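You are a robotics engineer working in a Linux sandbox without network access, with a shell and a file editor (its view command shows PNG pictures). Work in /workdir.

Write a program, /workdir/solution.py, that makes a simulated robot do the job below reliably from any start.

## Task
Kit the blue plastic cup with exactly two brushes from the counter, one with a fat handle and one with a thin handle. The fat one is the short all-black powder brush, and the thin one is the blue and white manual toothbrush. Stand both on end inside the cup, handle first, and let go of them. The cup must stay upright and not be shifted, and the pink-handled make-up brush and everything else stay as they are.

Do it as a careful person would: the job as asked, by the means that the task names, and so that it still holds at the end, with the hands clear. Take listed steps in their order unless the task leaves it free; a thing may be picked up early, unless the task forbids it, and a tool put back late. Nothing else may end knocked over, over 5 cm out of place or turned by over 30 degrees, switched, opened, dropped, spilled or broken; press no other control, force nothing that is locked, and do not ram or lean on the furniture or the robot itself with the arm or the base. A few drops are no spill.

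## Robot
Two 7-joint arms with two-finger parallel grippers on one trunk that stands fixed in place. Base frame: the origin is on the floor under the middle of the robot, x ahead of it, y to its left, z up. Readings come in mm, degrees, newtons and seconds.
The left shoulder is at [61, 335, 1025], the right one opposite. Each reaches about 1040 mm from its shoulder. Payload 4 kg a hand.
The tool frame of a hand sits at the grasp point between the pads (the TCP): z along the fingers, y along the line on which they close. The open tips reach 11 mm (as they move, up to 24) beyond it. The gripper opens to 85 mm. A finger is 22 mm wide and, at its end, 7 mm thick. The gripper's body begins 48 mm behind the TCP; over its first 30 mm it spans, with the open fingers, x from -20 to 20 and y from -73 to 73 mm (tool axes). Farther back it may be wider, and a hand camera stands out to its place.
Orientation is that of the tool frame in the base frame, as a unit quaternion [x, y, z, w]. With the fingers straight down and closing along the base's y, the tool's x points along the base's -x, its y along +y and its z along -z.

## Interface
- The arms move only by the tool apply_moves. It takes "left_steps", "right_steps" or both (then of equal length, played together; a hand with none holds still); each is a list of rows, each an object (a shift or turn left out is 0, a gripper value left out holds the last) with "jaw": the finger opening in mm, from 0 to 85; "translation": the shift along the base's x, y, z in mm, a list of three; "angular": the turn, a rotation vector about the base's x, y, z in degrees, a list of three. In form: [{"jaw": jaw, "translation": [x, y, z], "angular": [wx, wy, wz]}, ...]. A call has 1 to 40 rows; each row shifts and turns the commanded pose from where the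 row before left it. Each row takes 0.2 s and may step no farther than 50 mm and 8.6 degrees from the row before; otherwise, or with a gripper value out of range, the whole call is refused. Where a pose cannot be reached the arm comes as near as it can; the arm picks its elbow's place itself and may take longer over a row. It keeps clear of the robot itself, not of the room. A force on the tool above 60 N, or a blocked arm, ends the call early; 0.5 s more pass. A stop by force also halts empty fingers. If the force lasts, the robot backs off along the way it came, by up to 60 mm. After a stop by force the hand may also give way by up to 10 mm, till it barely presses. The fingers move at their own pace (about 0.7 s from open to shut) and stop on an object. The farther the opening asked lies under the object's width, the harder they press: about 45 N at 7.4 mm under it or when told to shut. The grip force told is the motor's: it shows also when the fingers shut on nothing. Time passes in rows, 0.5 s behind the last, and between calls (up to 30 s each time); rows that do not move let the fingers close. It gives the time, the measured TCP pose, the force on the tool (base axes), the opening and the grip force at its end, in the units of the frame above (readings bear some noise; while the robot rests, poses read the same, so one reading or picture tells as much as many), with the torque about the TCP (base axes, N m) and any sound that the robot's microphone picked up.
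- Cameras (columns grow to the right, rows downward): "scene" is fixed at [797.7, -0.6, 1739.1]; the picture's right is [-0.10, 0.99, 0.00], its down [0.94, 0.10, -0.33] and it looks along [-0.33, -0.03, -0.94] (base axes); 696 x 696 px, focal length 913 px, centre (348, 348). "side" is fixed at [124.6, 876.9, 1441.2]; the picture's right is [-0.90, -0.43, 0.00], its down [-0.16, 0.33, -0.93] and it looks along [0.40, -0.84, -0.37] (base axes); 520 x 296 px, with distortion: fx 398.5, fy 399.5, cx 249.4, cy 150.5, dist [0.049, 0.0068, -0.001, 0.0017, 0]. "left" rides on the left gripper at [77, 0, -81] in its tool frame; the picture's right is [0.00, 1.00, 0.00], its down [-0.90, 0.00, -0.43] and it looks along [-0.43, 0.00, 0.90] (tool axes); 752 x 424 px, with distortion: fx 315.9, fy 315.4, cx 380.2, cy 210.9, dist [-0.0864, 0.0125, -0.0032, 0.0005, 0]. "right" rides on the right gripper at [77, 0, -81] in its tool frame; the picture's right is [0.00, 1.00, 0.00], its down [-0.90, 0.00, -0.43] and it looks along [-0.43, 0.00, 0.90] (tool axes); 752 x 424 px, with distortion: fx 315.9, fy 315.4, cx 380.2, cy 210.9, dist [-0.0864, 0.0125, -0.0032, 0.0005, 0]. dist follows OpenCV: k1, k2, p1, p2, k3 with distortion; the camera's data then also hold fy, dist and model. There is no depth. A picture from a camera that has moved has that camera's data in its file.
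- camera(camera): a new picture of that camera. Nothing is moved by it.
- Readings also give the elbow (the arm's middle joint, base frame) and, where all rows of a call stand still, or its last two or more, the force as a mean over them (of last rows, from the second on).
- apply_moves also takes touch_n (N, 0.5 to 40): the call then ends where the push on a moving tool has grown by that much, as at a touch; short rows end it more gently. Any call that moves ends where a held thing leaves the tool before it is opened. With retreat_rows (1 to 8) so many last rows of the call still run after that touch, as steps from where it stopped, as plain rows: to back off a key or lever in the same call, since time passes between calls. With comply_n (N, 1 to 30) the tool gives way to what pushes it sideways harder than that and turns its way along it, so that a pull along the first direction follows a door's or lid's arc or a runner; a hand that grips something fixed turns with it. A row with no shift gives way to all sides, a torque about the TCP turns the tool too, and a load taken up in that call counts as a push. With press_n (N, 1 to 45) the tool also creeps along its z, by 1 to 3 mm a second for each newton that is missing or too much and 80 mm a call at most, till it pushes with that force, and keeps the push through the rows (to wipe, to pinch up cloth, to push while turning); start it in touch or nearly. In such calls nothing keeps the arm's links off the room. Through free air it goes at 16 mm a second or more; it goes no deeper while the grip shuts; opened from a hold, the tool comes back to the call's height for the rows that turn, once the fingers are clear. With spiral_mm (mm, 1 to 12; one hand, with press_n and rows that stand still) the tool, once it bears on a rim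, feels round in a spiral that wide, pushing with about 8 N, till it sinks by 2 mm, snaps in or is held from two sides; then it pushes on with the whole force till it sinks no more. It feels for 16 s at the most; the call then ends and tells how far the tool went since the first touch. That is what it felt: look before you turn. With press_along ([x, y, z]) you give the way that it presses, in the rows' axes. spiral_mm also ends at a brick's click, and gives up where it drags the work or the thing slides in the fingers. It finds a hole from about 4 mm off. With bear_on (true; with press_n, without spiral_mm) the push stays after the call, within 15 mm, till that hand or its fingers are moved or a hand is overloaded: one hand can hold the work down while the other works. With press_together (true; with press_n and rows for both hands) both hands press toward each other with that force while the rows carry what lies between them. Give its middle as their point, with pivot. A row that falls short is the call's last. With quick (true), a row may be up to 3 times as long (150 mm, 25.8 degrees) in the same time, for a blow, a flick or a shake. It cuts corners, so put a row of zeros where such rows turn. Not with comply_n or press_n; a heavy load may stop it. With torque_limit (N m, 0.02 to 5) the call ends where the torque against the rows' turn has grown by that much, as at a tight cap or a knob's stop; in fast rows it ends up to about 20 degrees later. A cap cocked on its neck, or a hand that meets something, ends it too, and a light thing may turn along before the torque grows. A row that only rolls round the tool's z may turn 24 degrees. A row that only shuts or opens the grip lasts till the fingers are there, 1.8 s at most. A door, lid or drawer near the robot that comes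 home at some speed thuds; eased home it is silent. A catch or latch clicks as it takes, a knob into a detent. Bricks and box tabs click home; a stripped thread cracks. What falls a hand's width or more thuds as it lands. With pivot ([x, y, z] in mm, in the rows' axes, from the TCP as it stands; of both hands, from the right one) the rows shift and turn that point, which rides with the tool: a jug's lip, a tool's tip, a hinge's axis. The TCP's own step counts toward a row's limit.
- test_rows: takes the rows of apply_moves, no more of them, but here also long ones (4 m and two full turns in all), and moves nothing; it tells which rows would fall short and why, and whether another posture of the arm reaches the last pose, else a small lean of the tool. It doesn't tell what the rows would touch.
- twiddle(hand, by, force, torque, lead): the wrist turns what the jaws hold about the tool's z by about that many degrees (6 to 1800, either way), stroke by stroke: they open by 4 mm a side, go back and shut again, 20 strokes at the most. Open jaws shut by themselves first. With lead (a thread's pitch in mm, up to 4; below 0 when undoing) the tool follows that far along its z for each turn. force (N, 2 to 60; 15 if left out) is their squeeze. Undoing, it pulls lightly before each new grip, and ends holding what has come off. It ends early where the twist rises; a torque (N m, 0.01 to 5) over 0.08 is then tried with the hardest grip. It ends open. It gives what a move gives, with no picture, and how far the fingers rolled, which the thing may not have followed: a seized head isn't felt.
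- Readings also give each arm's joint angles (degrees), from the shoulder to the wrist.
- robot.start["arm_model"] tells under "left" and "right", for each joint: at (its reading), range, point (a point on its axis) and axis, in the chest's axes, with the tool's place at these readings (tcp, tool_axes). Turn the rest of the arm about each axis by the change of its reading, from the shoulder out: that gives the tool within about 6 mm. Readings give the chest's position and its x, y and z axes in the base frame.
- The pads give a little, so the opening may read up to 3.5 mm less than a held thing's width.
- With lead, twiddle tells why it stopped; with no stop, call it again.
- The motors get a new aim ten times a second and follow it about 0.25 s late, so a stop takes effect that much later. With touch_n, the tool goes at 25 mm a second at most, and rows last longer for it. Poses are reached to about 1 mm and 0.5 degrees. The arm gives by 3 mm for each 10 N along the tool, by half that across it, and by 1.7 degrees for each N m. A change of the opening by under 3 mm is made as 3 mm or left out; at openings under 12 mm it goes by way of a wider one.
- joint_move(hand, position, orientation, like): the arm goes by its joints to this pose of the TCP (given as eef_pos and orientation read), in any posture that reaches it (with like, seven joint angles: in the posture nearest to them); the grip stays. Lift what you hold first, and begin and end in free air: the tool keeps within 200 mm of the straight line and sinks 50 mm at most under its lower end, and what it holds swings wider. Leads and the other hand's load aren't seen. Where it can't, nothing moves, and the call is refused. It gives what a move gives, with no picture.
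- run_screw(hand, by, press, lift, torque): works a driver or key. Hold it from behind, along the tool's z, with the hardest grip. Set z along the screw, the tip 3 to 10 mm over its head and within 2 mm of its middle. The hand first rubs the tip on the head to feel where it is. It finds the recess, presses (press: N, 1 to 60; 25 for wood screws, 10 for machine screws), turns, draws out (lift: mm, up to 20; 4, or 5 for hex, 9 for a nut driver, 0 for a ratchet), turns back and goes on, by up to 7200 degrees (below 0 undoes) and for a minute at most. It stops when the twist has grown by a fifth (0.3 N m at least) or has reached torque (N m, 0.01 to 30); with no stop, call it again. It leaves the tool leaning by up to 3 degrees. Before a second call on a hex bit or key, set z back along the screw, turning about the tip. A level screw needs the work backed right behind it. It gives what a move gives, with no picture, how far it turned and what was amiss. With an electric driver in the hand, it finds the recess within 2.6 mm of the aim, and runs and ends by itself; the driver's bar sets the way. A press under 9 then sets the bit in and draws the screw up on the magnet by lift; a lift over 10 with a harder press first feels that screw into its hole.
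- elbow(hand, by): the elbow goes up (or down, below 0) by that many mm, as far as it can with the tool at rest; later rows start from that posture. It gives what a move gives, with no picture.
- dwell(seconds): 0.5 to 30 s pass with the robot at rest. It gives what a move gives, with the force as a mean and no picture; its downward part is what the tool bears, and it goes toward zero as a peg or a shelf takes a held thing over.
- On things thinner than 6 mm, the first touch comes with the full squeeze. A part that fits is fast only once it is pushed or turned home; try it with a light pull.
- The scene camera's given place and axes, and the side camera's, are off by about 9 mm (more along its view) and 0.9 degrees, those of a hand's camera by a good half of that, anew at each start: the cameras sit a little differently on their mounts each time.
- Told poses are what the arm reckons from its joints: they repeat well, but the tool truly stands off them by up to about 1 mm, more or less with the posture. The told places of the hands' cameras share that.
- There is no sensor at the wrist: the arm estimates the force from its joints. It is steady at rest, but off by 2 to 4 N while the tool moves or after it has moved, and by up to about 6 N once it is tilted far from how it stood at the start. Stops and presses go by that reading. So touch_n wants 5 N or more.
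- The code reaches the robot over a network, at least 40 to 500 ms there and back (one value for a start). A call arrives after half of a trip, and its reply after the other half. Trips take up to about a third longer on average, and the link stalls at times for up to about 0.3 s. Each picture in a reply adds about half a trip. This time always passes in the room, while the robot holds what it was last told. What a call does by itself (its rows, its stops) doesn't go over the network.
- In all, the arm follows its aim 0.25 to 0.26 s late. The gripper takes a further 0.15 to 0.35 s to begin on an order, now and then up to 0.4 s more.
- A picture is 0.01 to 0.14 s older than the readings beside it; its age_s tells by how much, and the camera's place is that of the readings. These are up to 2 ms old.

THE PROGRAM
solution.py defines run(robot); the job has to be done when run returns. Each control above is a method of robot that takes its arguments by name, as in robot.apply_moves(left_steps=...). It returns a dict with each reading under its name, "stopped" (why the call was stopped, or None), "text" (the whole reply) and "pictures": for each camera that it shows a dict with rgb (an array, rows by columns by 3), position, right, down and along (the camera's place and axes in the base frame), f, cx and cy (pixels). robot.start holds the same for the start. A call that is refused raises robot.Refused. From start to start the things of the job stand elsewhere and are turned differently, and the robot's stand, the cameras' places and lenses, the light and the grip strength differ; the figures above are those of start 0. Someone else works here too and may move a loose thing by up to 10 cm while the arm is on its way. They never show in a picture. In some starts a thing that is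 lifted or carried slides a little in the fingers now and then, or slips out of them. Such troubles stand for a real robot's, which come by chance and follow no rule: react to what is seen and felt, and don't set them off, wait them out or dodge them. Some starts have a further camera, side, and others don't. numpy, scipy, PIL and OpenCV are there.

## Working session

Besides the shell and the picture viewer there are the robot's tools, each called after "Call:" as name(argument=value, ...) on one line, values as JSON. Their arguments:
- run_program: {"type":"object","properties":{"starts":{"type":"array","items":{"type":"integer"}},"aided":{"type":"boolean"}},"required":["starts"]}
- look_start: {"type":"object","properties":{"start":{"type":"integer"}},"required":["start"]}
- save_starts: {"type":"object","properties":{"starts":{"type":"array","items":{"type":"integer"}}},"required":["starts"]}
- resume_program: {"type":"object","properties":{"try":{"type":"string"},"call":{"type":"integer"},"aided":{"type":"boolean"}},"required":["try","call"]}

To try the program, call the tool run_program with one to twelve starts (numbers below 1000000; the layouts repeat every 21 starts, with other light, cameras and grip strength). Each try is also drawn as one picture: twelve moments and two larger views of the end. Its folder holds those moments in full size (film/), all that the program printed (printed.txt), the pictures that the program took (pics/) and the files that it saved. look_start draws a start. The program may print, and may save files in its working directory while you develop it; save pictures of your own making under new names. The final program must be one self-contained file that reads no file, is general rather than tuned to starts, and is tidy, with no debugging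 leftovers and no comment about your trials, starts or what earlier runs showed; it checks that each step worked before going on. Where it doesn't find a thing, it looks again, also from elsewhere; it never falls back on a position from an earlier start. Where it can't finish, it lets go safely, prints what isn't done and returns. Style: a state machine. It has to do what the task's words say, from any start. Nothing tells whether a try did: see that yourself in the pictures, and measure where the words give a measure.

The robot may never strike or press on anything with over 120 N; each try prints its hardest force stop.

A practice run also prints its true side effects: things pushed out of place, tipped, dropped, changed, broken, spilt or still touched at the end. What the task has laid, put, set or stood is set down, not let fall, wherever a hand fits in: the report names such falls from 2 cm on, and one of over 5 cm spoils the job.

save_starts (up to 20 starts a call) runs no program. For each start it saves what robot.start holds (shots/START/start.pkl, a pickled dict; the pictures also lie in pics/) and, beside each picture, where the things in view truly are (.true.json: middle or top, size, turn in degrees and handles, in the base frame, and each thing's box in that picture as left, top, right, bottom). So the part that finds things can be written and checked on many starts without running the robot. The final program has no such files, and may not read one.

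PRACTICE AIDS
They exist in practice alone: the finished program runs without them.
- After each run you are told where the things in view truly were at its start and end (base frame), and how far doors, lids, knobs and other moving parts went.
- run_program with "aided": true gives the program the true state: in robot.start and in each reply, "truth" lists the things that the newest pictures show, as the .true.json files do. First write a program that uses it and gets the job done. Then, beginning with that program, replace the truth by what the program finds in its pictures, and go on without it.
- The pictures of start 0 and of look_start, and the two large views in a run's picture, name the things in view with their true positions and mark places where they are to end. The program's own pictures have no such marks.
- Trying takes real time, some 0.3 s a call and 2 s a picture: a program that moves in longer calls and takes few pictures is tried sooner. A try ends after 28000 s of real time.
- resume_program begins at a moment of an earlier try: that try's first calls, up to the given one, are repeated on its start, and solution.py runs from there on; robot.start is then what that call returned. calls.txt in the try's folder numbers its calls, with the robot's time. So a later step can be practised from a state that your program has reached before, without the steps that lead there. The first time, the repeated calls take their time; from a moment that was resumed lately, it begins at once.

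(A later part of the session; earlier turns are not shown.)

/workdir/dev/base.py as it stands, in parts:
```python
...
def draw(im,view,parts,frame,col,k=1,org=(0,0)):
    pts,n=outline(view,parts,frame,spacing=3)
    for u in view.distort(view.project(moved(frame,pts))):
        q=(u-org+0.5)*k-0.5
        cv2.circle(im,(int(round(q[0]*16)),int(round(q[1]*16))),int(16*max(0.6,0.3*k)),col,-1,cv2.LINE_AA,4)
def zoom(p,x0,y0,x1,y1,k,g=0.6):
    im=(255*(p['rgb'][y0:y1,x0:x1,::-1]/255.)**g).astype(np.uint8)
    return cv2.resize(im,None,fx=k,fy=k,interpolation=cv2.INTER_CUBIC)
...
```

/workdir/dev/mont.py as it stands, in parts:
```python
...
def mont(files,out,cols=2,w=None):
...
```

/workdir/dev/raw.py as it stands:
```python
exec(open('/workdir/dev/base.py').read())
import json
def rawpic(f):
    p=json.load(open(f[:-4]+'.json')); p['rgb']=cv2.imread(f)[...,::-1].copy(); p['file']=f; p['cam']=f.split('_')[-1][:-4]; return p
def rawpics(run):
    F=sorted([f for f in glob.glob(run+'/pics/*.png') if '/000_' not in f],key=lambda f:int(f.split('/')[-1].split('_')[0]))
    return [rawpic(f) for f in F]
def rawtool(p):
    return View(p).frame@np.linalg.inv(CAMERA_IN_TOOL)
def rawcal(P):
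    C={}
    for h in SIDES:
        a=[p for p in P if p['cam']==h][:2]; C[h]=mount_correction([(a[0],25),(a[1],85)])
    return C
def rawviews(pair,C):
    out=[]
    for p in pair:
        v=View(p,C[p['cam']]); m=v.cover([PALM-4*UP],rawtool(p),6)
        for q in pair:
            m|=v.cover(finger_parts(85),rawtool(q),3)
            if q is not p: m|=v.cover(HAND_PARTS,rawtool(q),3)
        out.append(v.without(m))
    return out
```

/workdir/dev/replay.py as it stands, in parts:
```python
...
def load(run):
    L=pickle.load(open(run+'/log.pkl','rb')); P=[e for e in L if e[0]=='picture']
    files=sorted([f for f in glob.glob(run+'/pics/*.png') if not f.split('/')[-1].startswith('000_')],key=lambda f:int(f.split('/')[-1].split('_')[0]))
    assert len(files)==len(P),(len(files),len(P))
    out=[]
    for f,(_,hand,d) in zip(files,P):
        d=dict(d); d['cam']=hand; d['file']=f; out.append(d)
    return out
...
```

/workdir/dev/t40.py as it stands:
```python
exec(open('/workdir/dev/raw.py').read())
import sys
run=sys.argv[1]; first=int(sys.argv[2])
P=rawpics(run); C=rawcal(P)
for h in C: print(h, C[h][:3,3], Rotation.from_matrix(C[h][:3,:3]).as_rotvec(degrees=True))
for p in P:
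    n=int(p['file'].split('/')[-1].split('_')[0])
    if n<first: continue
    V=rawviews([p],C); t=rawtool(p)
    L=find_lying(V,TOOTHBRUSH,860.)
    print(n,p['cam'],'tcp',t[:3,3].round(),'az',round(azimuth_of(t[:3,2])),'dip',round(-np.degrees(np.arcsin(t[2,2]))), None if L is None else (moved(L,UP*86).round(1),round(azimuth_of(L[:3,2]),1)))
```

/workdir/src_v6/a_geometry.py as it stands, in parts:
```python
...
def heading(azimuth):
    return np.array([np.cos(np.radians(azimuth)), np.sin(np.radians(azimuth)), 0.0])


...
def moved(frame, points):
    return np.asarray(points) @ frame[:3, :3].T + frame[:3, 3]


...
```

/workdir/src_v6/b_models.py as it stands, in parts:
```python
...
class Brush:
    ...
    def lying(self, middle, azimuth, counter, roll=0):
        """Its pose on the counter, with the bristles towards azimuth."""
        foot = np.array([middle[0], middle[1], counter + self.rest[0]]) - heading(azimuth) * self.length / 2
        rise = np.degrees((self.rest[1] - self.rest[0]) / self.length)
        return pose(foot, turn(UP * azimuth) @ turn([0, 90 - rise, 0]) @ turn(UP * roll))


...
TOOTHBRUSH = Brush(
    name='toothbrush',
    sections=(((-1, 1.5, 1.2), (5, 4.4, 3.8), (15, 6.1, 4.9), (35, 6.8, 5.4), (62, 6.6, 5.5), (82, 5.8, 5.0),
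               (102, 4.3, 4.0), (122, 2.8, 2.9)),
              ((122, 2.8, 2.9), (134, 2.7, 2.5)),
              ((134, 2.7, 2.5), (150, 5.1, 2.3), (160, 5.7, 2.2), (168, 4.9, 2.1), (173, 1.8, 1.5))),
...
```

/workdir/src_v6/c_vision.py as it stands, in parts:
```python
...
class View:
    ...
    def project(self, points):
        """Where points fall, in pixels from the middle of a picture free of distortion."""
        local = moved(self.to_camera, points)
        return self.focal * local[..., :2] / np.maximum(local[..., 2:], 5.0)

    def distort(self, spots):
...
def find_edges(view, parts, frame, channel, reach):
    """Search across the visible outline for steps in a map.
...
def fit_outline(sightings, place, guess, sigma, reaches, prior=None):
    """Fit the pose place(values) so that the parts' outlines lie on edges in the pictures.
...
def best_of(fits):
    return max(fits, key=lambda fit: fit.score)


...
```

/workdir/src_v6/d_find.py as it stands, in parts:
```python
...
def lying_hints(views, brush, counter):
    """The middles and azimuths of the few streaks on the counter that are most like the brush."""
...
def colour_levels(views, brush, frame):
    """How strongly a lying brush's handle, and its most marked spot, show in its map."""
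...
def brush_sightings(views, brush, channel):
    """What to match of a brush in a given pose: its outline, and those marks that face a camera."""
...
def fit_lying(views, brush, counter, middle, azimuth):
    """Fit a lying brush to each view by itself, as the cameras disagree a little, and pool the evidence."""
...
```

```bash
cd /workdir; cat dev/mont.py; cat > dev/t41.py <<'E'
exec(open('/workdir/dev/raw.py').read())
import sys
run=sys.argv[1]; N=list(map(int,sys.argv[2:]))
P=rawpics(run); C=rawcal(P); ims=[]
for p in P:
    n=int(p['file'].split('/')[-1].split('_')[0])
    if n not in N: continue
    V=rawviews([p],C); v=V[0]
    H=lying_hints(V,TOOTHBRUSH,860.)
    fits=[best_of(fit_lying(V,TOOTHBRUSH,860.,m,a+f) for f in (0,180)) for m,a in H]
    f=best_of(fits); print(n,[(h[0],h[1]) for h in H][:1],f.values,round(f.share,2),f.count,colour_levels(V,TOOTHBRUSH,f.frame))
    u=v.distort(v.project(moved(f.frame,TOOTHBRUSH.spine))); c=(u.min(0)+u.max(0))/2; r=int(max(np.ptp(u,axis=0))/2*1.35)
    x0,y0=max(int(c[0]-r),0),max(int(c[1]-r),0); k=380/(2*r)
    a=zoom(p,x0,y0,x0+2*r,y0+2*r,k,g=1.0); b=a.copy()
    for view,parts,ch in brush_sightings(V,TOOTHBRUSH,'blue')(f.frame): draw(b,view,parts,f.frame,(0,0,255),k,(x0,y0))
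    m=np.clip(v.maps['blue'][y0:y0+2*r,x0:x0+2*r]*300+60,0,255).astype(np.uint8); m=cv2.cvtColor(cv2.resize(m,None,fx=k,fy=k),cv2.COLOR_GRAY2BGR)
    col=[]
    for q in (a,b,m):
        z=np.zeros((380,380,3),np.uint8); z[:q.shape[0],:q.shape[1]]=q[:380,:380]; col.append(z)
    ims.append(np.vstack(col))
cv2.imwrite('/workdir/dev/o_t41.png',np.hstack(ims))
E
python3 dev/t41.py runs/028_start436 258 262 268 144
```

```text
import sys,cv2,numpy as np
def mont(files,out,cols=2,w=None):
    ims=[cv2.imread(f) if isinstance(f,str) else f for f in files]
    if w: ims=[cv2.resize(i,(w,int(i.shape[0]*w/i.shape[1])),interpolation=cv2.INTER_AREA) for i in ims]
    H=max(i.shape[0] for i in ims);W=max(i.shape[1] for i in ims)
    o=np.zeros((H*((len(ims)+cols-1)//cols),W*cols,3),np.uint8)
    for k,i in enumerate(ims):
        o[k//cols*H:k//cols*H+i.shape[0],k%cols*W:k%cols*W+i.shape[1]]=i
        if isinstance(files[k],str): cv2.putText(o,files[k].split('/')[-1][:-4],(k%cols*W+4,k//cols*H+18),0,0.6,(0,255,255),1)
    cv2.imwrite(out,o)
if __name__=='__main__': mont(sys.argv[4:],sys.argv[1],int(sys.argv[2]),int(sys.argv[3]))
144 [(array([796., 154.]), np.int64(245))] [792.4  135.31 433.09 859.99 179.63] 0.87 105 [0.   1.96]
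258 [(array([778., 150.]), np.int64(65))] [772.21 141.03  68.43 860.   184.33] 0.83 87 [0.33 1.33]
262 [(array([788., 176.]), np.int64(245))] [778.3  157.98 427.63 859.99 182.99] 0.65 104 [0.21 1.89]
268 [(array([776., 152.]), np.int64(65))] [771.19 142.33  68.56 860.01 175.77] 0.86 90 [0.28 1.25]
```

View /workdir/dev/o_t41.png

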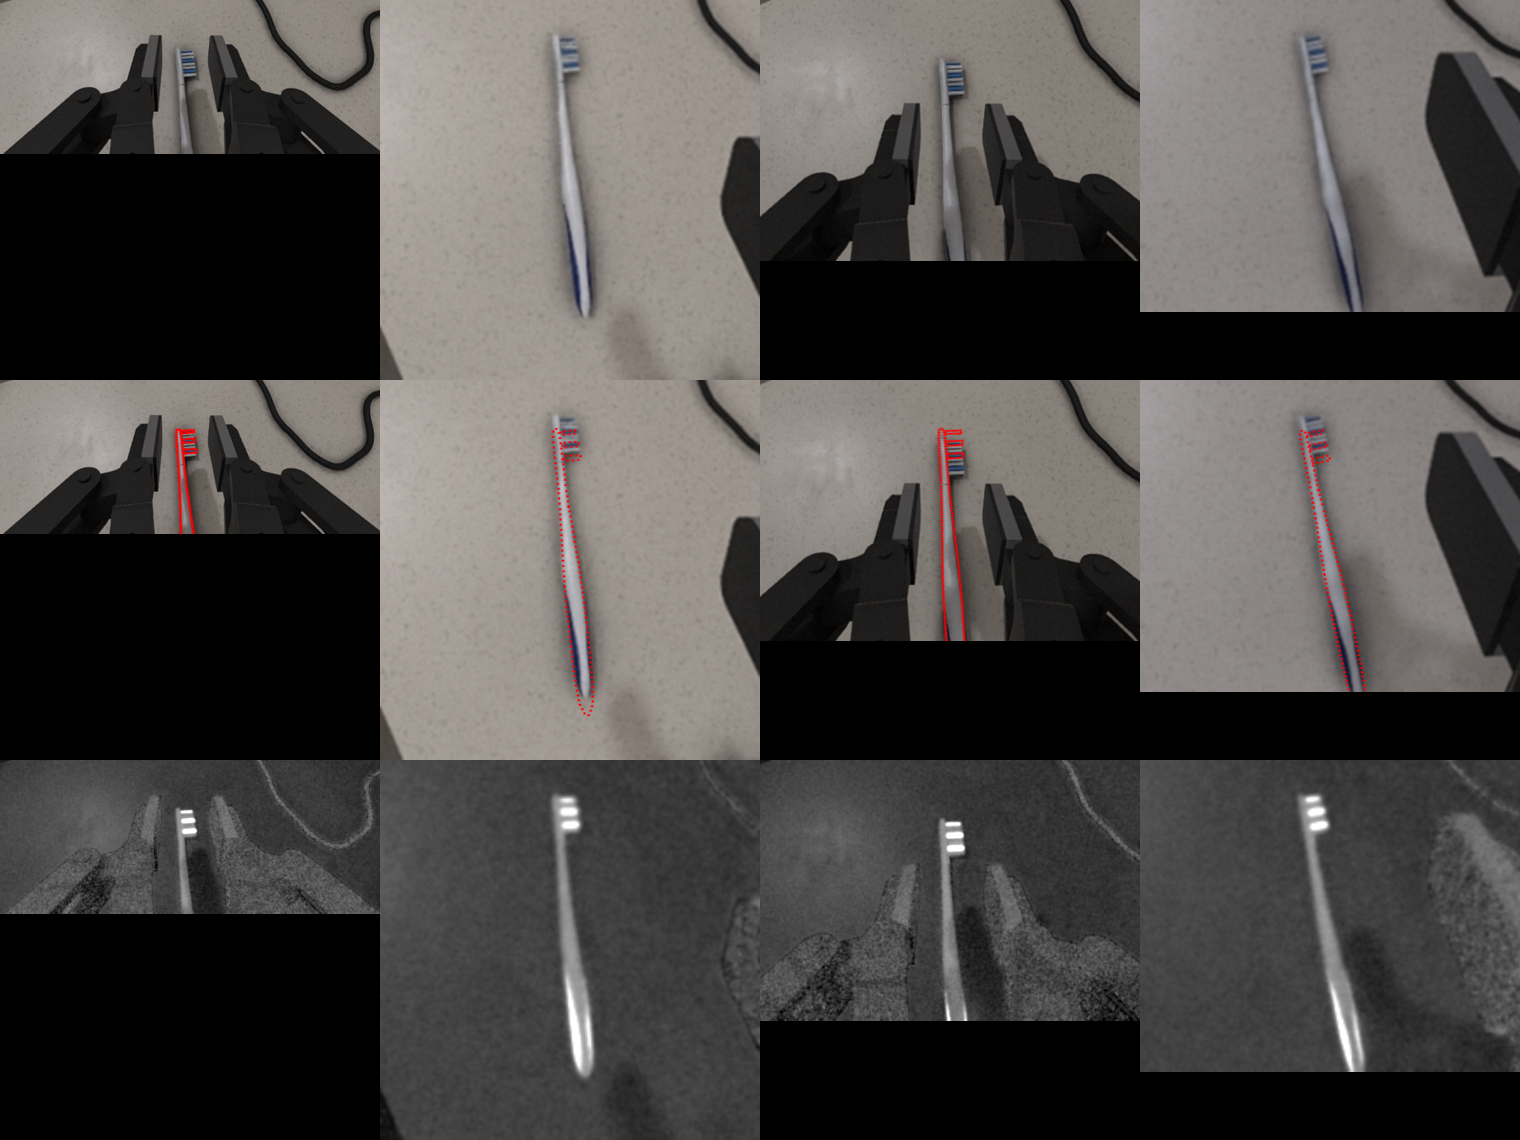

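```bash
cd /workdir; cat > dev/t42.py <<'E'
exec(open('/workdir/dev/raw.py').read())
import sys
run=sys.argv[1]; N=list(map(int,sys.argv[2:]))
P=rawpics(run); C=rawcal(P); B=TOOTHBRUSH
for p in P:
    n=int(p['file'].split('/')[-1].split('_')[0])
    if n not in N: continue
    V=rawviews([p],C); v=V[0]
    H=lying_hints(V,B,860.)
    m,a=H[0]
    f=best_of(fit_lying(V,B,860.,m,a+f) for f in (0,180))
    az=f.values[2]; d=heading(az)[:2]; print(n,'best',f.values,round(f.score,1),'hint at',round((m-f.values[:2])@d,1),a)
    S=brush_sightings(V,B,'blue'); pl=lambda v:B.lying(v[:2],*v[2:])
    for reaches in ((8,6,4,3),(3,3,2)):
        out=[]
        for s in range(-21,22,3):
            g=fit_outline(S,pl,(*(f.values[:2]+s*d),az,860.,f.values[4]),(10,10,5,.5,15),reaches)
            out.append(f'{s}>{(g.values[:2]-f.values[:2])@d:.0f}:{g.score:.0f}')
        print('   ',reaches,' '.join(out))
E
python3 dev/t42.py runs/028_start436 258 262 268 136 141 74 99 228
```

```text
74 best [749.98  79.92  90.42 860.01   0.7 ] 60.2 hint at 12.1 90
    (8, 6, 4, 3) -21>-9:47 -18>-9:53 -15>-9:47 -12>-8:51 -9>-7:51 -6>-0:60 -3>-0:60 0>0:60 3>0:60 6>8:53 9>8:53 12>8:53 15>8:59 18>9:53 21>9:48
    (3, 3, 2) -21>-17:40 -18>-13:39 -15>-9:53 -12>-9:50 -9>-9:51 -6>-7:45 -3>-0:56 0>0:55 3>0:55 6>8:53 9>8:53 12>8:51 15>14:40 18>16:43 21>17:43
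99 best [804.7  122.47  91.22 859.99  -2.42] 43.2 hint at 5.5 90
    (8, 6, 4, 3) -21>-14:34 -18>-13:34 -15>-11:36 -12>-3:40 -9>-3:40 -6>-3:37 -3>-2:39 0>-1:39 3>-0:42 6>0:40 9>3:39 12>3:37 15>4:37 18>5:39 21>5:39
    (3, 3, 2) -21>-17:36 -18>-17:35 -15>-13:33 -12>-11:36 -9>-7:36 -6>-7:34 -3>-1:39 0>0:42 3>1:40 6>3:39 9>9:36 12>10:37 15>13:34 18>13:33 21>14:33
136 best [797.9  150.58 433.49 859.99 180.08] 35.6 hint at 19.0 250
    (8, 6, 4, 3) -21>-17:75 -18>-17:75 -15>-17:75 -12>-17:75 -9>-9:58 -6>-9:58 -3>-9:58 0>-9:58 3>-0:33 6>0:36 9>0:36 12>0:33 15>0:37 18>0:36 21>1:37
    (3, 3, 2) -21>-17:73 -18>-17:72 -15>-17:72 -12>-9:56 -9>-9:58 -6>-9:56 -3>-9:56 0>-0:38 3>-0:37 6>-0:36 9>1:39 12>1:36 15>13:25 18>15:24 21>18:22
141 best [797.85 150.78 433.4  859.98 183.12] 35.0 hint at 27.1 250
    (8, 6, 4, 3) -21>-17:73 -18>-17:73 -15>-17:73 -12>-17:73 -9>-9:58 -6>-9:55 -3>-9:55 0>-9:58 3>-0:39 6>-0:35 9>-0:37 12>-0:40 15>-0:37 18>-0:38 21>-0:40
    (3, 3, 2) -21>-17:73 -18>-17:71 -15>-17:73 -12>-9:57 -9>-9:55 -6>-9:55 -3>-9:56 0>-1:44 3>-0:34 6>-0:35 9>-0:41 12>4:25 15>12:22 18>14:23 21>19:20
228 best [771.87 142.92  68.58 860.   183.63] 66.6 hint at 12.6 65
    (8, 6, 4, 3) -21>-7:57 -18>-7:57 -15>-7:56 -12>-7:55 -9>-7:55 -6>-7:55 -3>-0:70 0>0:70 3>0:70 6>9:68 9>9:68 12>9:70 15>9:68 18>17:50 21>17:50
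    (3, 3, 2) -21>-10:47 -18>-9:52 -15>-9:53 -12>-8:49 -9>-7:61 -6>-7:43 -3>-0:70 0>-0:70 3>0:68 6>9:70 9>9:70 12>9:70 15>17:49 18>17:50 21>17:49
258 best [772.21 141.03  68.43 860.   184.33] 72.1 hint at 10.5 65
    (8, 6, 4, 3) -21>-8:50 -18>-8:51 -15>-8:49 -12>-7:50 -9>-7:52 -6>-0:74 -3>0:74 0>0:74 3>0:74 6>8:87 9>8:80 12>8:83 15>8:74 18>17:52 21>17:52
    (3, 3, 2) -21>-11:41 -18>-10:48 -15>-10:40 -12>-7:49 -9>-7:50 -6>-7:49 -3>-0:73 0>-0:74 3>-0:74 6>8:76 9>8:76 12>8:76 15>17:52 18>17:52 21>17:52
262 best [778.3  157.98 427.63 859.99 182.99] 68.0 hint at 20.4 245
    (8, 6, 4, 3) -21>-17:82 -18>-17:83 -15>-17:86 -12>-8:107 -9>-8:107 -6>-8:107 -3>0:68 0>0:65 3>-0:68 6>0:69 9>8:42 12>8:41 15>8:42 18>0:68 21>0:68
    (3, 3, 2) -21>-17:87 -18>-17:85 -15>-17:83 -12>-8:109 -9>-8:107 -6>-8:109 -3>-0:68 0>0:68 3>0:67 6>8:42 9>8:43 12>8:42 15>8:40 18>13:31 21>9:40
268 best [771.19 142.33  68.56 860.01 175.77] 77.1 hint at 10.8 65
    (8, 6, 4, 3) -21>-8:51 -18>-8:53 -15>-8:53 -12>-8:51 -9>-8:48 -6>-8:51 -3>-0:79 0>0:79 3>0:79 6>9:66 9>9:66 12>9:67 15>9:68 18>18:56 21>18:54
    (3, 3, 2) -21>-9:43 -18>-9:43 -15>-9:47 -12>-8:58 -9>-8:48 -6>-8:48 -3>-0:79 0>-0:79 3>0:79 6>9:66 9>9:64 12>9:64 15>18:54 18>18:56 21>18:54
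```

```bash
cd /workdir; python3 dev/t40.py runs/028_start443 60; diff src_v5/d_find.py src/d_find.py; ls dev/*.py | tr '\n' ' '
```

```text
left [  4.24   6.21 -13.32] [-0.07  0.09 -0.04]
right [ 3.38 -3.52 -3.67] [ 0.2  -0.2  -0.16]
62 left tcp [ 711.  271. 1055.] az -25 dip 65 (array([749.3,  93.9, 866.5]), 90.4)
63 right tcp [ 645.  115. 1104.] az 50 dip 18 (array([749.5,  99.4, 866.5]), 90.2)
70 left tcp [ 744.  253. 1084.] az -7 dip 45 None
76 left tcp [ 681.  170. 1090.] az -15 dip 50 (array([750.1,  92. , 866.5]), 90.3)
77 right tcp [ 680. -171. 1090.] az 15 dip 50 (array([749.9,  89.3, 866.5]), 90.2)
85 left tcp [ 669.  143. 1107.] az -85 dip 76 (array([750.6,  91.1, 866.5]), 90.3)
89 left tcp [744. 128. 943.] az -85 dip 76 (array([809.7, 106.5, 866.5]), 94.3)
95 left tcp [ 752.   94. 1110.] az -71 dip 56 (array([809.7, 106.2, 866.5]), 94.5)
99 left tcp [810.  89. 943.] az -71 dip 56 (array([811. ,  93.2, 866.5]), 93.7)
106 left tcp [ 640.  270. 1140.] az -30 dip 48 (array([809.1, 107.3, 866.5]), 94.3)
107 right tcp [ 640. -270. 1139.] az 30 dip 48 (array([809.7,  99.9, 866.5]), 93.6)
114 left tcp [ 752.   98. 1108.] az -70 dip 56 (array([809.5, 106.3, 866.5]), 94.4)
118 left tcp [811.  90. 943.] az -71 dip 56 (array([810.9,  94.9, 866.5]), 93.7)
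125 left tcp [ 721.  130. 1131.] az 5 dip 40 (array([809. , 106.4, 866.5]), 94.4)
126 right tcp [ 720. -130. 1130.] az -5 dip 40 (array([808.9, 105.8, 866.5]), 94.3)
133 left tcp [ 753.   96. 1107.] az -70 dip 56 (array([809.7, 106.5, 866.5]), 94.6)
137 left tcp [809.  90. 942.] az -70 dip 56 (array([810.5, 100.4, 866.5]), 94.0)
144 left tcp [ 602.  190. 1151.] az 0 dip 60 (array([809.8,  97.4, 866.5]), 94.1)
145 right tcp [ 600. -191. 1150.] az 0 dip 60 (array([809.8, 105.5, 866.5]), 94.2)
152 left tcp [ 751.   97. 1107.] az -71 dip 56 (array([809.6, 106.2, 866.5]), 94.6)
155 left tcp [810.  90. 942.] az -70 dip 56 (array([810.7,  96.5, 866.5]), 93.7)
162 left tcp [ 681.  170. 1091.] az -15 dip 50 (array([809. , 106.7, 866.5]), 94.4)
163 right tcp [ 681. -170. 1090.] az 15 dip 50 (array([809.5, 105. , 866.5]), 94.1)
170 left tcp [ 752.   98. 1108.] az -71 dip 56 (array([809.4, 106.1, 866.5]), 94.5)
173 left tcp [810.  90. 943.] az -70 dip 56 (array([810.7,  99.9, 866.5]), 93.8)
178 left tcp [811.  84. 893.] az -71 dip 56 (array([810.4,  99.5, 866.5]), 93.4)
196 left tcp [ 681.  170. 1091.] az -14 dip 50 (array([791.6,  86. , 866.5]), 151.6)
197 right tcp [ 680. -170. 1089.] az 15 dip 50 (array([792.8,  85.2, 866.5]), 151.4)
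204 left tcp [ 754.  107. 1106.] az -29 dip 48 (array([792.3,  85.8, 866.5]), 151.4)
207 left tcp [754. 108. 942.] az -28 dip 48 (array([792.7,  85.9, 866.5]), 151.4)
211 left tcp [754. 107. 893.] az -29 dip 48 (array([800.2,  81.6, 866.5]), 150.9)
222 left tcp [ 681.  170. 1091.] az -15 dip 50 (array([792.1,  95.9, 866.5]), 151.5)
223 right tcp [ 680. -170. 1090.] az 15 dip 50 (array([793.3,  94.2, 866.5]), 152.0)
230 left tcp [ 754.  115. 1106.] az -28 dip 48 (array([794.2,  94.6, 866.5]), 151.7)
233 left tcp [755. 116. 941.] az -28 dip 48 (array([795. ,  94.9, 866.5]), 151.9)
237 left tcp [754. 117. 893.] az -28 dip 48 (array([796. ,  94.3, 866.5]), 151.9)
246 left tcp [ 763.  276. 1139.] az -27 dip 45 None
247 right tcp [ 646.  116. 1101.] az 50 dip 18 None
252 left tcp [ 755.  275. 1052.] az -27 dip 44 None
253 right tcp [ 646.  116. 1101.] az 50 dip 18 None
259 left tcp [ 681.  309. 1074.] az -26 dip 44 None
260 right tcp [ 646.  116. 1101.] az 50 dip 18 None
266 left tcp [ 746.  252. 1084.] az -7 dip 45 None
271 left tcp [ 681.  170. 1090.] az -15 dip 50 None
272 right tcp [ 679. -170. 1090.] az 14 dip 50 None
278 left tcp [ 640.  270. 1140.] az -30 dip 48 None
279 right tcp [ 641. -270. 1140.] az 30 dip 48 None
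284 left tcp [ 721.  131. 1130.] az 5 dip 40 None
285 right tcp [ 720. -130. 1130.] az -5 dip 40 None
61a62,75
> def lying_hints(views, brush, counter):
>     """The middles and azimuths of the few streaks on the counter that are most like the brush."""
>     layers = [from_above(view, view.maps[brush.lying_map], counter + np.mean(brush.rest)) for view in views]
>     seen = np.sum([trusted for _, trusted in layers], 0)
>     plan = np.float32(np.sum([image * trusted for image, trusted in layers], 0) / np.maximum(seen, 1))
>     ridges = cv2.morphologyEx(cv2.GaussianBlur(np.clip(plan, -0.1, 0.7), (0, 0), 0.7), cv2.MORPH_TOPHAT, disc(12))
>     azimuths = np.arange(0, 360, 5)
>     scores = np.array([cv2.filter2D(ridges, -1, lying_template(brush, a)) for a in azimuths])
>     best = scores.max(0)
>     peaks = np.argwhere((best == cv2.dilate(best, disc(15))) & (best > 0.06))
>     peaks = sorted(peaks, key=lambda peak: -best[tuple(peak)])[:4]
>     return [(GRID[i, j], azimuths[scores[:, i, j].argmax()]) for i, j in peaks]
> 
> 
63c77
<     """How strongly a lying brush's handle, and the most marked part of its head, show in its map."""
---
>     """How strongly a lying brush's handle, and its most marked spot, show in its map."""
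65c79
<     head = moved(frame, block(*[np.linspace(-12, 12, 13)] * 3) + UP * (brush.length - 13))
---
>     whole = moved(frame, block(range(-12, 13, 2), range(-12, 13, 2), np.arange(0, brush.length, 2)))
67c81
<                for points, share in ((handle, 60), (head, 97))] for view in views]
---
>                for points, share in ((handle, 60), (whole, 99.6))] for view in views]
82a97,106
> def fit_lying(views, brush, counter, middle, azimuth):
>     """Fit a lying brush to each view by itself, as the cameras disagree a little, and pool the evidence."""
>     guesses = [(*(middle + slide * heading(azimuth)[:2]), azimuth, counter, roll)
>                for slide in (-14, -7, 0, 7, 14) for roll in brush.rolls]
>     fits = [best_fit(brush_sightings([view], brush, brush.lying_map), lambda v: brush.lying(v[:2], *v[2:]),
>                      guesses, (10, 10, 5, 0.5, 15), (8, 6, 4, 3)) for view in views]
>     count, score = sum(fit.count for fit in fits), sum(fit.score for fit in fits)
>     return best_of(fits)._replace(share=score / max(count, 1), count=count, score=score)
> 
> 
85,92d108
<     layers = [from_above(view, view.maps[brush.lying_map], counter + np.mean(brush.rest)) for view in views]
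<     seen = np.sum([trusted for _, trusted in layers], 0)
<     plan = np.float32(np.sum([image * trusted for image, trusted in layers], 0) / np.maximum(seen, 1))
<     ridges = cv2.morphologyEx(cv2.GaussianBlur(np.clip(plan, -0.1, 0.7), (0, 0), 0.7), cv2.MORPH_TOPHAT, disc(12))
<     azimuths = np.arange(0, 360, 5)
<     scores = np.array([cv2.filter2D(ridges, -1, lying_template(brush, a)) for a in azimuths])
<     best = scores.max(0)
<     peaks = np.argwhere((best == cv2.dilate(best, disc(15))) & (best > 0.06))
94,104c110,116
<     for i, j in sorted(peaks, key=lambda peak: -best[tuple(peak)])[:4]:
<         for azimuth in azimuths[scores[:, i, j].argmax()] + np.array([0, 180]):
<             guesses = [(*(GRID[i, j] + slide * heading(azimuth)[:2]), azimuth, counter, roll)
<                       for slide in (-14, -7, 0, 7, 14) for roll in brush.rolls]
<             fit = best_fit(brush_sightings(views, brush, brush.lying_map), lambda v: brush.lying(v[:2], *v[2:]),
<                            guesses, (10, 10, 5, 0.5, 1), (8, 6, 4, 3))
<             coloured = np.all(colour_levels(views, brush, fit.frame) > brush.levels)
<             unmoved = known is not None and brush.travel(known, fit.frame) < 6
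<             if fit.share > 0.5 and fit.count > 35 and (coloured or unmoved):
<                 fits.append((fit.share * best[i, j], fit.frame))
<     return max(fits, key=lambda entry: entry[0])[1] if fits else None
---
>     for middle, azimuth in lying_hints(views, brush, counter):
>         fit = best_of(fit_lying(views, brush, counter, middle, azimuth + flip) for flip in (0, 180))
>         coloured = np.all(colour_levels(views, brush, fit.frame) > brush.levels)
>         unmoved = known is not None and brush.travel(known, fit.frame) < 6
>         if fit.share > 0.58 and fit.count > 35 and (coloured or unmoved):
>             fits.append(fit)
>     return best_of(fits).frame if fits else None
129c141
<     slid = best_fit(sightings, place, guesses, (1.5, 6, 1.5, 6, 2, 0.7, 2, 3), (7, 5, 3, 2))
---
>     slid = best_fit(sightings, place, guesses, (1.5, 6, 1.5, 6, 2, 0.7, 2, 10), (7, 5, 3, 2))
dev/base.py dev/final_v1.py dev/final_v2.py dev/mont.py dev/raw.py dev/replay.py dev/solution_dev_backup.py dev/stress.py dev/sub.py dev/survey.py dev/t1.py dev/t10.py dev/t11.py dev/t12.py dev/t13.py dev/t14.py dev/t15.py dev/t16.py dev/t17.py dev/t18.py dev/t19.py dev/t2.py dev/t20.py dev/t21.py dev/t22.py dev/t23.py dev/t24.py dev/t25.py dev/t26.py dev/t27.py dev/t28.py dev/t29.py dev/t2b.py dev/t3.py dev/t30.py dev/t31.py dev/t32.py dev/t33.py dev/t34.py dev/t35.py dev/t36.py dev/t37.py dev/t38.py dev/t39.py dev/t4.py dev/t40.py dev/t41.py dev/t42.py dev/t5.py dev/t6.py dev/t7.py dev/t8.py dev/t9.py dev/unused.py dev/wrap.py dev/x1.py dev/x2.py dev/x3.py dev/x4.py dev/x5.py dev/x6.py dev/xlib.py 
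```

```bash
cd /workdir; cat dev/replay.py; echo ------; cat dev/t39.py; echo -----; cat dev/t38.py; ls runs | sed 's/_start.*//' | uniq -c | tr '\n' ' '; ls runs/*/log.pkl | wc -l; nproc
```

```text
exec(open('/workdir/dev/base.py').read())
BR={b.name:b for b in BRUSHES}
def load(run):
    L=pickle.load(open(run+'/log.pkl','rb')); P=[e for e in L if e[0]=='picture']
    files=sorted([f for f in glob.glob(run+'/pics/*.png') if not f.split('/')[-1].startswith('000_')],key=lambda f:int(f.split('/')[-1].split('_')[0]))
    assert len(files)==len(P),(len(files),len(P))
    out=[]
    for f,(_,hand,d) in zip(files,P):
        d=dict(d); d['cam']=hand; d['file']=f; out.append(d)
    return out
def pic_of(d): return dict(d['meta'],rgb=cv2.imread(d['file'])[...,::-1].copy())
class FakeRobot:
    class Refused(Exception): pass
    def __init__(s,d): s.start=d['readings']
def job_at(d):
    j=Job(FakeRobot(d)); j.rig.corrections=d['corrections']; j.scene.cup=d['cup']; j.scene.counter=d['counter']
    j.scene.standing={BR[n]:f for n,f in d['standing'].items()}; j.brush=BR.get(d['brush']); j.held=d['held']; j.let_go={BR[n]:f for n,f in d.get('let_go',{}).items()}; j.lying=d['lying']
    j.grasp=Grasp(d['hand'],False,0,0,0); return j
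def view_of(d):
    j=job_at(d); j.rig.picture=lambda h: pic_of(d); return j.rig.view(d['cam'])
def crop(d,v,centre,half,k,overlays=(),g=0.6):
    u=v.distort(v.project(np.array([centre])))[0]; p=pic_of(d)
    x0=int(np.clip(u[0]-half[0],0,752-2*half[0])); y0=int(np.clip(u[1]-half[1],0,424-2*half[1]))
    im=zoom(p,x0,y0,x0+2*half[0],y0+2*half[1],k,g)
    for parts,frame,col in overlays: draw(im,v,parts,frame,col,k,(x0,y0))
    return im
def nxt(D,i):
    for d in D[i+1:]:
        if d['readings']['t']>D[i]['readings']['t']+1.5 or d['state']!=D[i]['state']: return d
    return D[-1]
def show(run,i,centre='tool',half=(110,150),k=2,after=True):
    D=load(run) if isinstance(run,str) else run
    d=D[i]; v=view_of(d); n=nxt(D,i) if after else d; ov=[]
    if n['cup'] is not None: ov.append((CUP_PARTS,pose(n['cup']),(0,0,255)))
    ov+=[(BR[b].parts,f,(0,255,255)) for b,f in n['standing'].items()]
    b=BR.get(d['brush'])
    if d['held'] is not None:
        T=tcp(d['readings'],d['hand']); ov.append((b.parts,T@d['held'],(255,0,255)))
        if n['held'] is not None: ov.append((b.parts,T@n['held'],(0,255,0)))
        c=moved(T@d['held'],UP*b.length*0.4)
    elif d['state'] in('APPROACH','TAKE','SURVEY') and n['lying'] is not None:
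        ov.append((b.parts,n['lying'],(0,255,0))); c=moved(n['lying'],UP*b.length/2)
    else: c=n['cup']+UP*90
    if centre=='cup': c=n['cup']+UP*70
    return crop(d,v,c,half,k,ov)
------
exec(open('/workdir/dev/replay.py').read())
cv2.setNumThreads(1)
src=open('src/d_find.py').read(); a=src.index('def find_held'); b=src.index('def ridge_contrast')
code=src[a:b].replace("return np.linalg.inv(tool) @ fit.frame if fit.share > 0.5 and fit.count > 25 else None","return fit")
exec(code.replace('def find_held','def A')); exec(code.replace('def find_held','def B').replace('(1.5, 6, 1.5, 6, 2, 0.7, 2, 3)','(1.5, 6, 1.5, 6, 2, 0.7, 2, 12)'))
for run in sys.argv[1:]:
    D=load(run); I=[i for i,d in enumerate(D) if d['state']=='AIM' and d['brush']=='toothbrush'][:2]
    if not I: continue
    d=D[I[0]]; j=job_at(d); V=j.without_cup([view_of(D[i]) for i in I],mouth=True); T=tcp(d['readings'],d['hand'])
    fa,fb=(f(V,TOOTHBRUSH,T,d['held']) for f in (A,B)); t=D[I[1]+1]['truth'] if 0 else D[I[1]]['truth']
    print(run[5:],f'{fa.share:.2f} {fb.share:.2f} roll {fa.values[7]:.0f} {fb.values[7]:.0f} foot diff',fb.frame[:3,3]-fa.frame[:3,3])
-----
exec(open('/workdir/dev/replay.py').read())
R=pickle.load(open('/tmp/cA.pkl','rb'))+pickle.load(open('/tmp/cB.pkl','rb'))
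import collections; K=collections.Counter(); lo=[]
for f,n,t,C in R:
    b=BR[n]; acc=[]
    for k in range(0,len(C),2):
        E=[]
        for e in C[k:k+2]:
            x=e['free']; c=sum(m for s,m,v in x['fits']); sc=sum(s*m for s,m,v in x['fits']); E.append((sc,sc/max(c,1),c,x))
        sc,s,c,x=max(E,key=lambda e:e[0])
        if s>0.58 and c>35 and np.all(x['new']>b.levels): acc.append((sc,s,c,x))
    r=max(acc,key=lambda e:e[0]) if acc else None
    if r is None: kind='none' if t is not None else 'absent ok'
    elif t is None: kind='FALSE'
    else: kind='ok' if b.travel(t,r[3]['frame'])<12 else 'WRONG'
    K[n,kind]+=1
    if kind=='ok': lo.append(round(r[1],2))
    if kind in('none','FALSE','WRONG'): print(kind,n,f,len(C and C[0]['free']['fits']),r and (round(r[1],2),r[2],moved(r[3]['frame'],UP*b.length/2),round(azimuth_of(r[3]['frame'][:3,2]))),t is not None and moved(t,UP*b.length/2))
print(K,sorted(lo)[:10])
      1 003       1 004       1 005       3 006       1 007      12 008       1 009       1 010       6 011      12 012       1 013      12 014       1 015       1 016       1 017       1 018      12 019       8 020      12 021       8 022      12 023      12 024      12 025       1 026      12 027      12 028 104
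2
```

```bash
cd /workdir; cat dev/t37.py; python3 - <<'E'
exec(open('/workdir/dev/replay.py').read())
D=load('runs/023_start'+sorted(glob.glob('runs/023_*'))[0].split('start')[1])
for d in D:
    if d['brush']=='toothbrush' and d['state'] in('SURVEY','APPROACH','TAKE'): print(d['state'],d['cam'],d['truth'].get('toothbrush'))
E
```

```text
exec(open('/workdir/dev/replay.py').read())
import collections
R=pickle.load(open('/tmp/cA.pkl','rb'))+pickle.load(open('/tmp/cB.pkl','rb'))
def pooled(e):
    c=sum(n for s,n,v in e['fits']); vis=sum(n/s for s,n,v in e['fits'] if n); return c/max(vis,1),c,sum(s*n for s,n,v in e['fits'])
for name in ('fix','free'):
  for bn,b in BR.items():
    T=[];REV=[];O=[]; ratio=[]
    for f,n,t,C in R:
        if n!=bn: continue
        tr=rv=None
        for e in C:
            x=e[name]; s,c,sc=pooled(x); row=(round(s,2),c,x['new'].round(2).tolist(),x['old'].round(2).tolist(),len(x['fits']),f[5:])
            if t is not None and b.travel(t,x['frame'])<12:
                if tr is None or sc>tr[0]: tr=(sc,row)
            elif t is not None and distance(moved(t,UP*b.length/2),moved(x['frame'],UP*b.length/2))<25 and t[:3,2]@x['frame'][:3,2]<-0.9:
                if rv is None or sc>rv[0]: rv=(sc,row)
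            elif c>35: O.append(row)
        if tr: T.append(tr[1])
        if tr and rv: ratio.append((round(rv[0]/tr[0],2),tr[1][:2],rv[1][:2],f[5:])); REV.append(rv[1])
    print('=====',name,bn,len(T),'median',np.median([r[0] for r in T]))
    print('true low share'); [print('   ',r) for r in sorted(T)[:6]]
    print('true low marked'); [print('   ',r) for r in sorted(T,key=lambda r:r[2][1])[:4]]
    print('reversed/true'); [print('   ',r) for r in sorted(ratio)[-7:]]
    print('other'); [print('   ',r) for r in sorted(O)[-9:]]
SURVEY left {'name': 'toothbrush', 'centre': [697.0, 93.0, 866.0], 'size': [14.0, 18.0, 173.0], 'yaw': -11.0, 'tilt': 89, 'foot_top_z': [857.0, 874.0]}
SURVEY right {'name': 'toothbrush', 'centre': [697.0, 93.0, 866.0], 'size': [14.0, 18.0, 173.0], 'yaw': -11.0, 'tilt': 89, 'foot_top_z': [857.0, 874.0]}
APPROACH left {'name': 'toothbrush', 'centre': [697.0, 93.0, 866.0], 'size': [14.0, 18.0, 173.0], 'yaw': -11.0, 'tilt': 89, 'foot_top_z': [857.0, 874.0]}
APPROACH left {'name': 'toothbrush', 'centre': [697.0, 93.0, 866.0], 'size': [14.0, 18.0, 173.0], 'yaw': -11.0, 'tilt': 89, 'foot_top_z': [857.0, 874.0]}
TAKE left {'name': 'toothbrush', 'centre': [697.0, 93.0, 866.0], 'size': [14.0, 18.0, 173.0], 'yaw': -11.0, 'tilt': 89, 'foot_top_z': [857.0, 874.0]}
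```

```bash
cd /workdir; cat > dev/t43.py <<'E'
exec(open('/workdir/dev/raw.py').read())
run='runs/028_start436'; P=rawpics(run); C=rawcal(P); B=TOOTHBRUSH; ims=[]
for p in P:
    n=int(p['file'].split('/')[-1].split('_')[0])
    if n not in (268,74,228): continue
    V=rawviews([p],C); v=V[0]; m,a=lying_hints(V,B,860.)[0]
    f=best_of(fit_lying(V,B,860.,m,a+f) for f in (0,180)); az=f.values[2]; d=heading(az)[:2]
    S=brush_sightings(V,B,'blue'); pl=lambda v:B.lying(v[:2],*v[2:])
    for s in (0,9):
        g=fit_outline(S,pl,(*(f.values[:2]+s*d),az,860.,f.values[4]),(10,10,5,.5,15),(8,6,4,3))
        u=v.distort(v.project(moved(g.frame,B.spine))); c=(u.min(0)+u.max(0))/2; r=int(max(np.ptp(u,axis=0))/2*1.25)
        x0,y0=max(int(c[0]-r),0),max(int(c[1]-r),0); k=520/(2*r)
        b=zoom(p,x0,y0,x0+2*r,y0+2*r,k,g=1.0); txt=[]
        for view,parts,ch in S(g.frame):
            pts,nr,off,found=find_edges(view,parts,g.frame,ch,3); ok=found&(np.abs(off)<1.5); txt.append(f'{ch} {ok.sum()}/{len(ok)}')
            for q,o in zip(v.distort(v.project(moved(g.frame,pts))),ok): cv2.circle(b,tuple(np.int32(((q-(x0,y0)+.5)*k-.5).round())),2,(0,255,0) if o else (0,0,255),-1)
        print(n,s,g.values,round(g.score),txt)
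        z=np.zeros((520,520,3),np.uint8); z[:b.shape[0],:b.shape[1]]=b[:520,:520]; ims.append(z)
mont(ims[::2]+ims[1::2],'dev/o_t41.png',3)
E
python3 dev/t43.py
```

```text
74 0 [749.98  79.97  90.43 860.     0.65] 60 ['blue 62/79', 'blue 2/6', 'blue 6/6', 'blue 4/6']
74 9 [749.98  87.8   90.5  860.     0.81] 53 ['blue 60/78', 'blue 6/6', 'blue 6/6', 'blue 0/6']
228 0 [771.9  142.93  68.62 860.   185.73] 70 ['blue 73/83', 'blue 0/6', 'blue 6/6', 'blue 5/6']
228 9 [774.88 151.23  68.28 860.   184.92] 68 ['blue 65/83', 'blue 6/6', 'blue 6/6', 'blue 5/6']
268 0 [771.19 142.36  68.58 860.01 176.44] 79 ['blue 78/87', 'blue 0/7', 'blue 7/7', 'blue 6/6']
268 9 [774.27 150.75  68.31 860.   176.16] 66 ['blue 65/90', 'blue 7/7', 'blue 7/7', 'blue 6/6']
```

View /workdir/dev/o_t41.png

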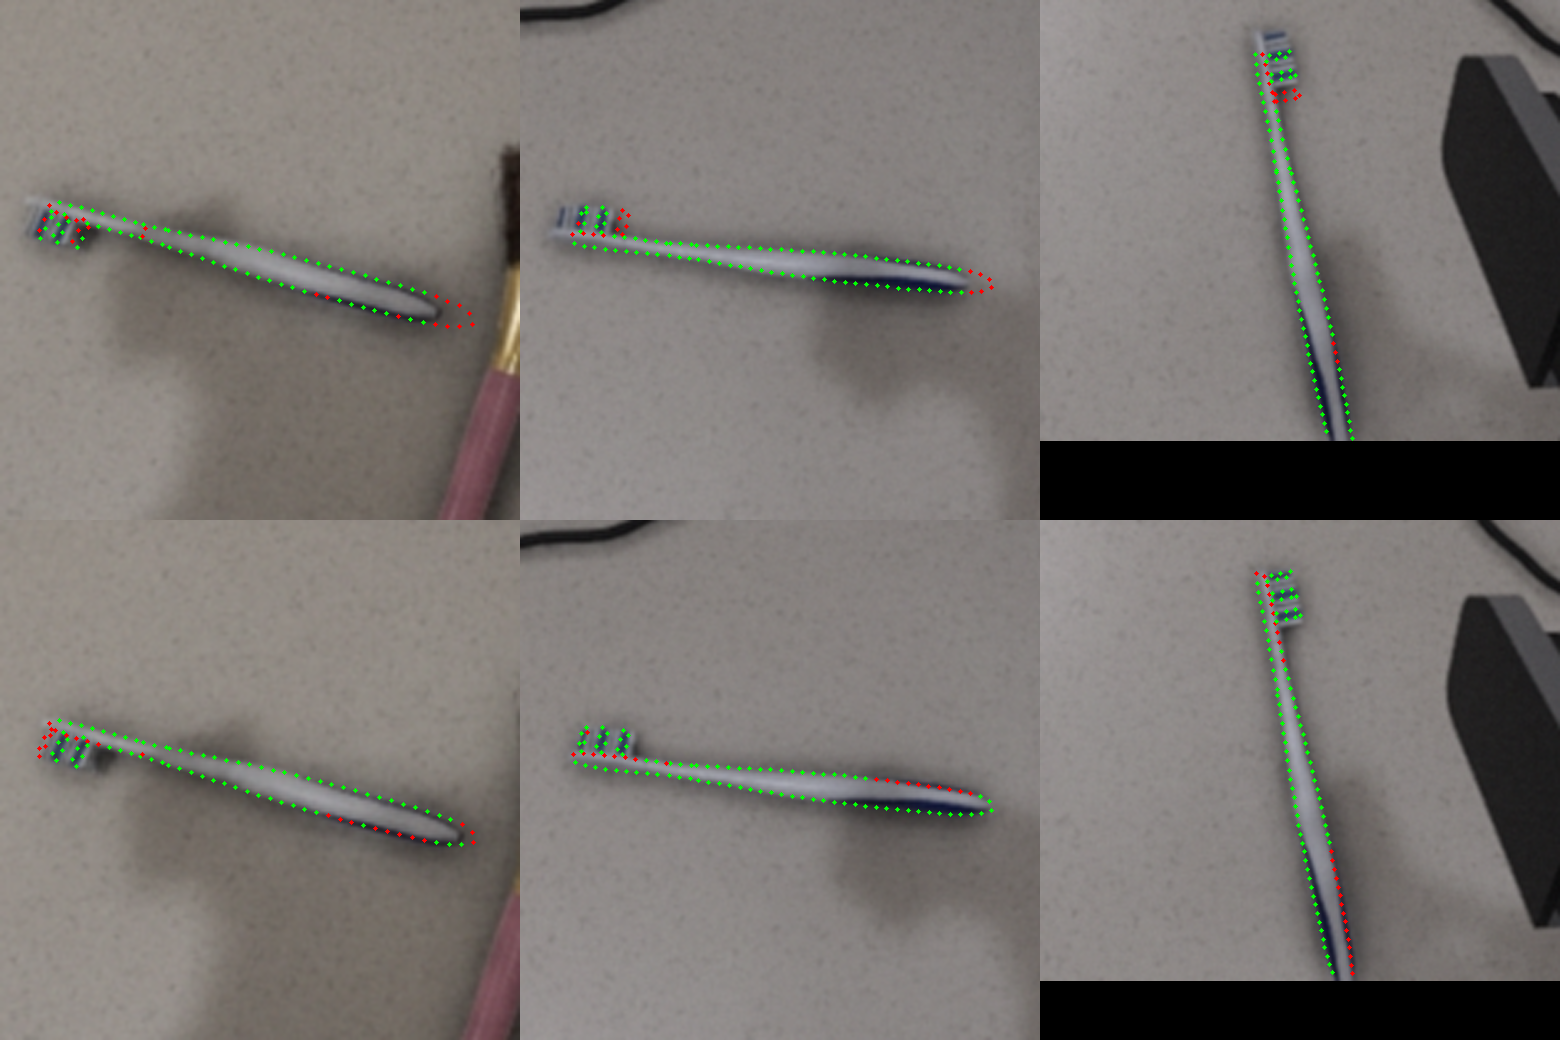

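```bash
cd /workdir; cat > dev/t44.py <<'E'
# collects single views of the lying brushes with their truth
exec(open('/workdir/dev/replay.py').read())
cv2.setNumThreads(1)
out=[]
for run in sorted(glob.glob('runs/0[12]*')):
    if int(run[5:8])<14: continue
    try: D=load(run)
    except Exception as e: continue
    for i,d in enumerate(D):
        if d['state'] not in('SURVEY','APPROACH') or d['brush'] is None or d['cup'] is None or len(d.get('corrections',{}))<2: continue
        t=d['truth'].get(d['brush'])
        if t is None or t['centre'][2]>880 or t['tilt']<75 or t['tilt']>105: continue
        out.append(d)
print(len(out), Counter((d['brush'],d['state']) for d in out))
pickle.dump(out,open('/tmp/lying.pkl','wb'))
E
python3 dev/t44.py
```

```text
297 Counter({('toothbrush', 'APPROACH'): 143, ('toothbrush', 'SURVEY'): 90, ('powder brush', 'APPROACH'): 64})
```

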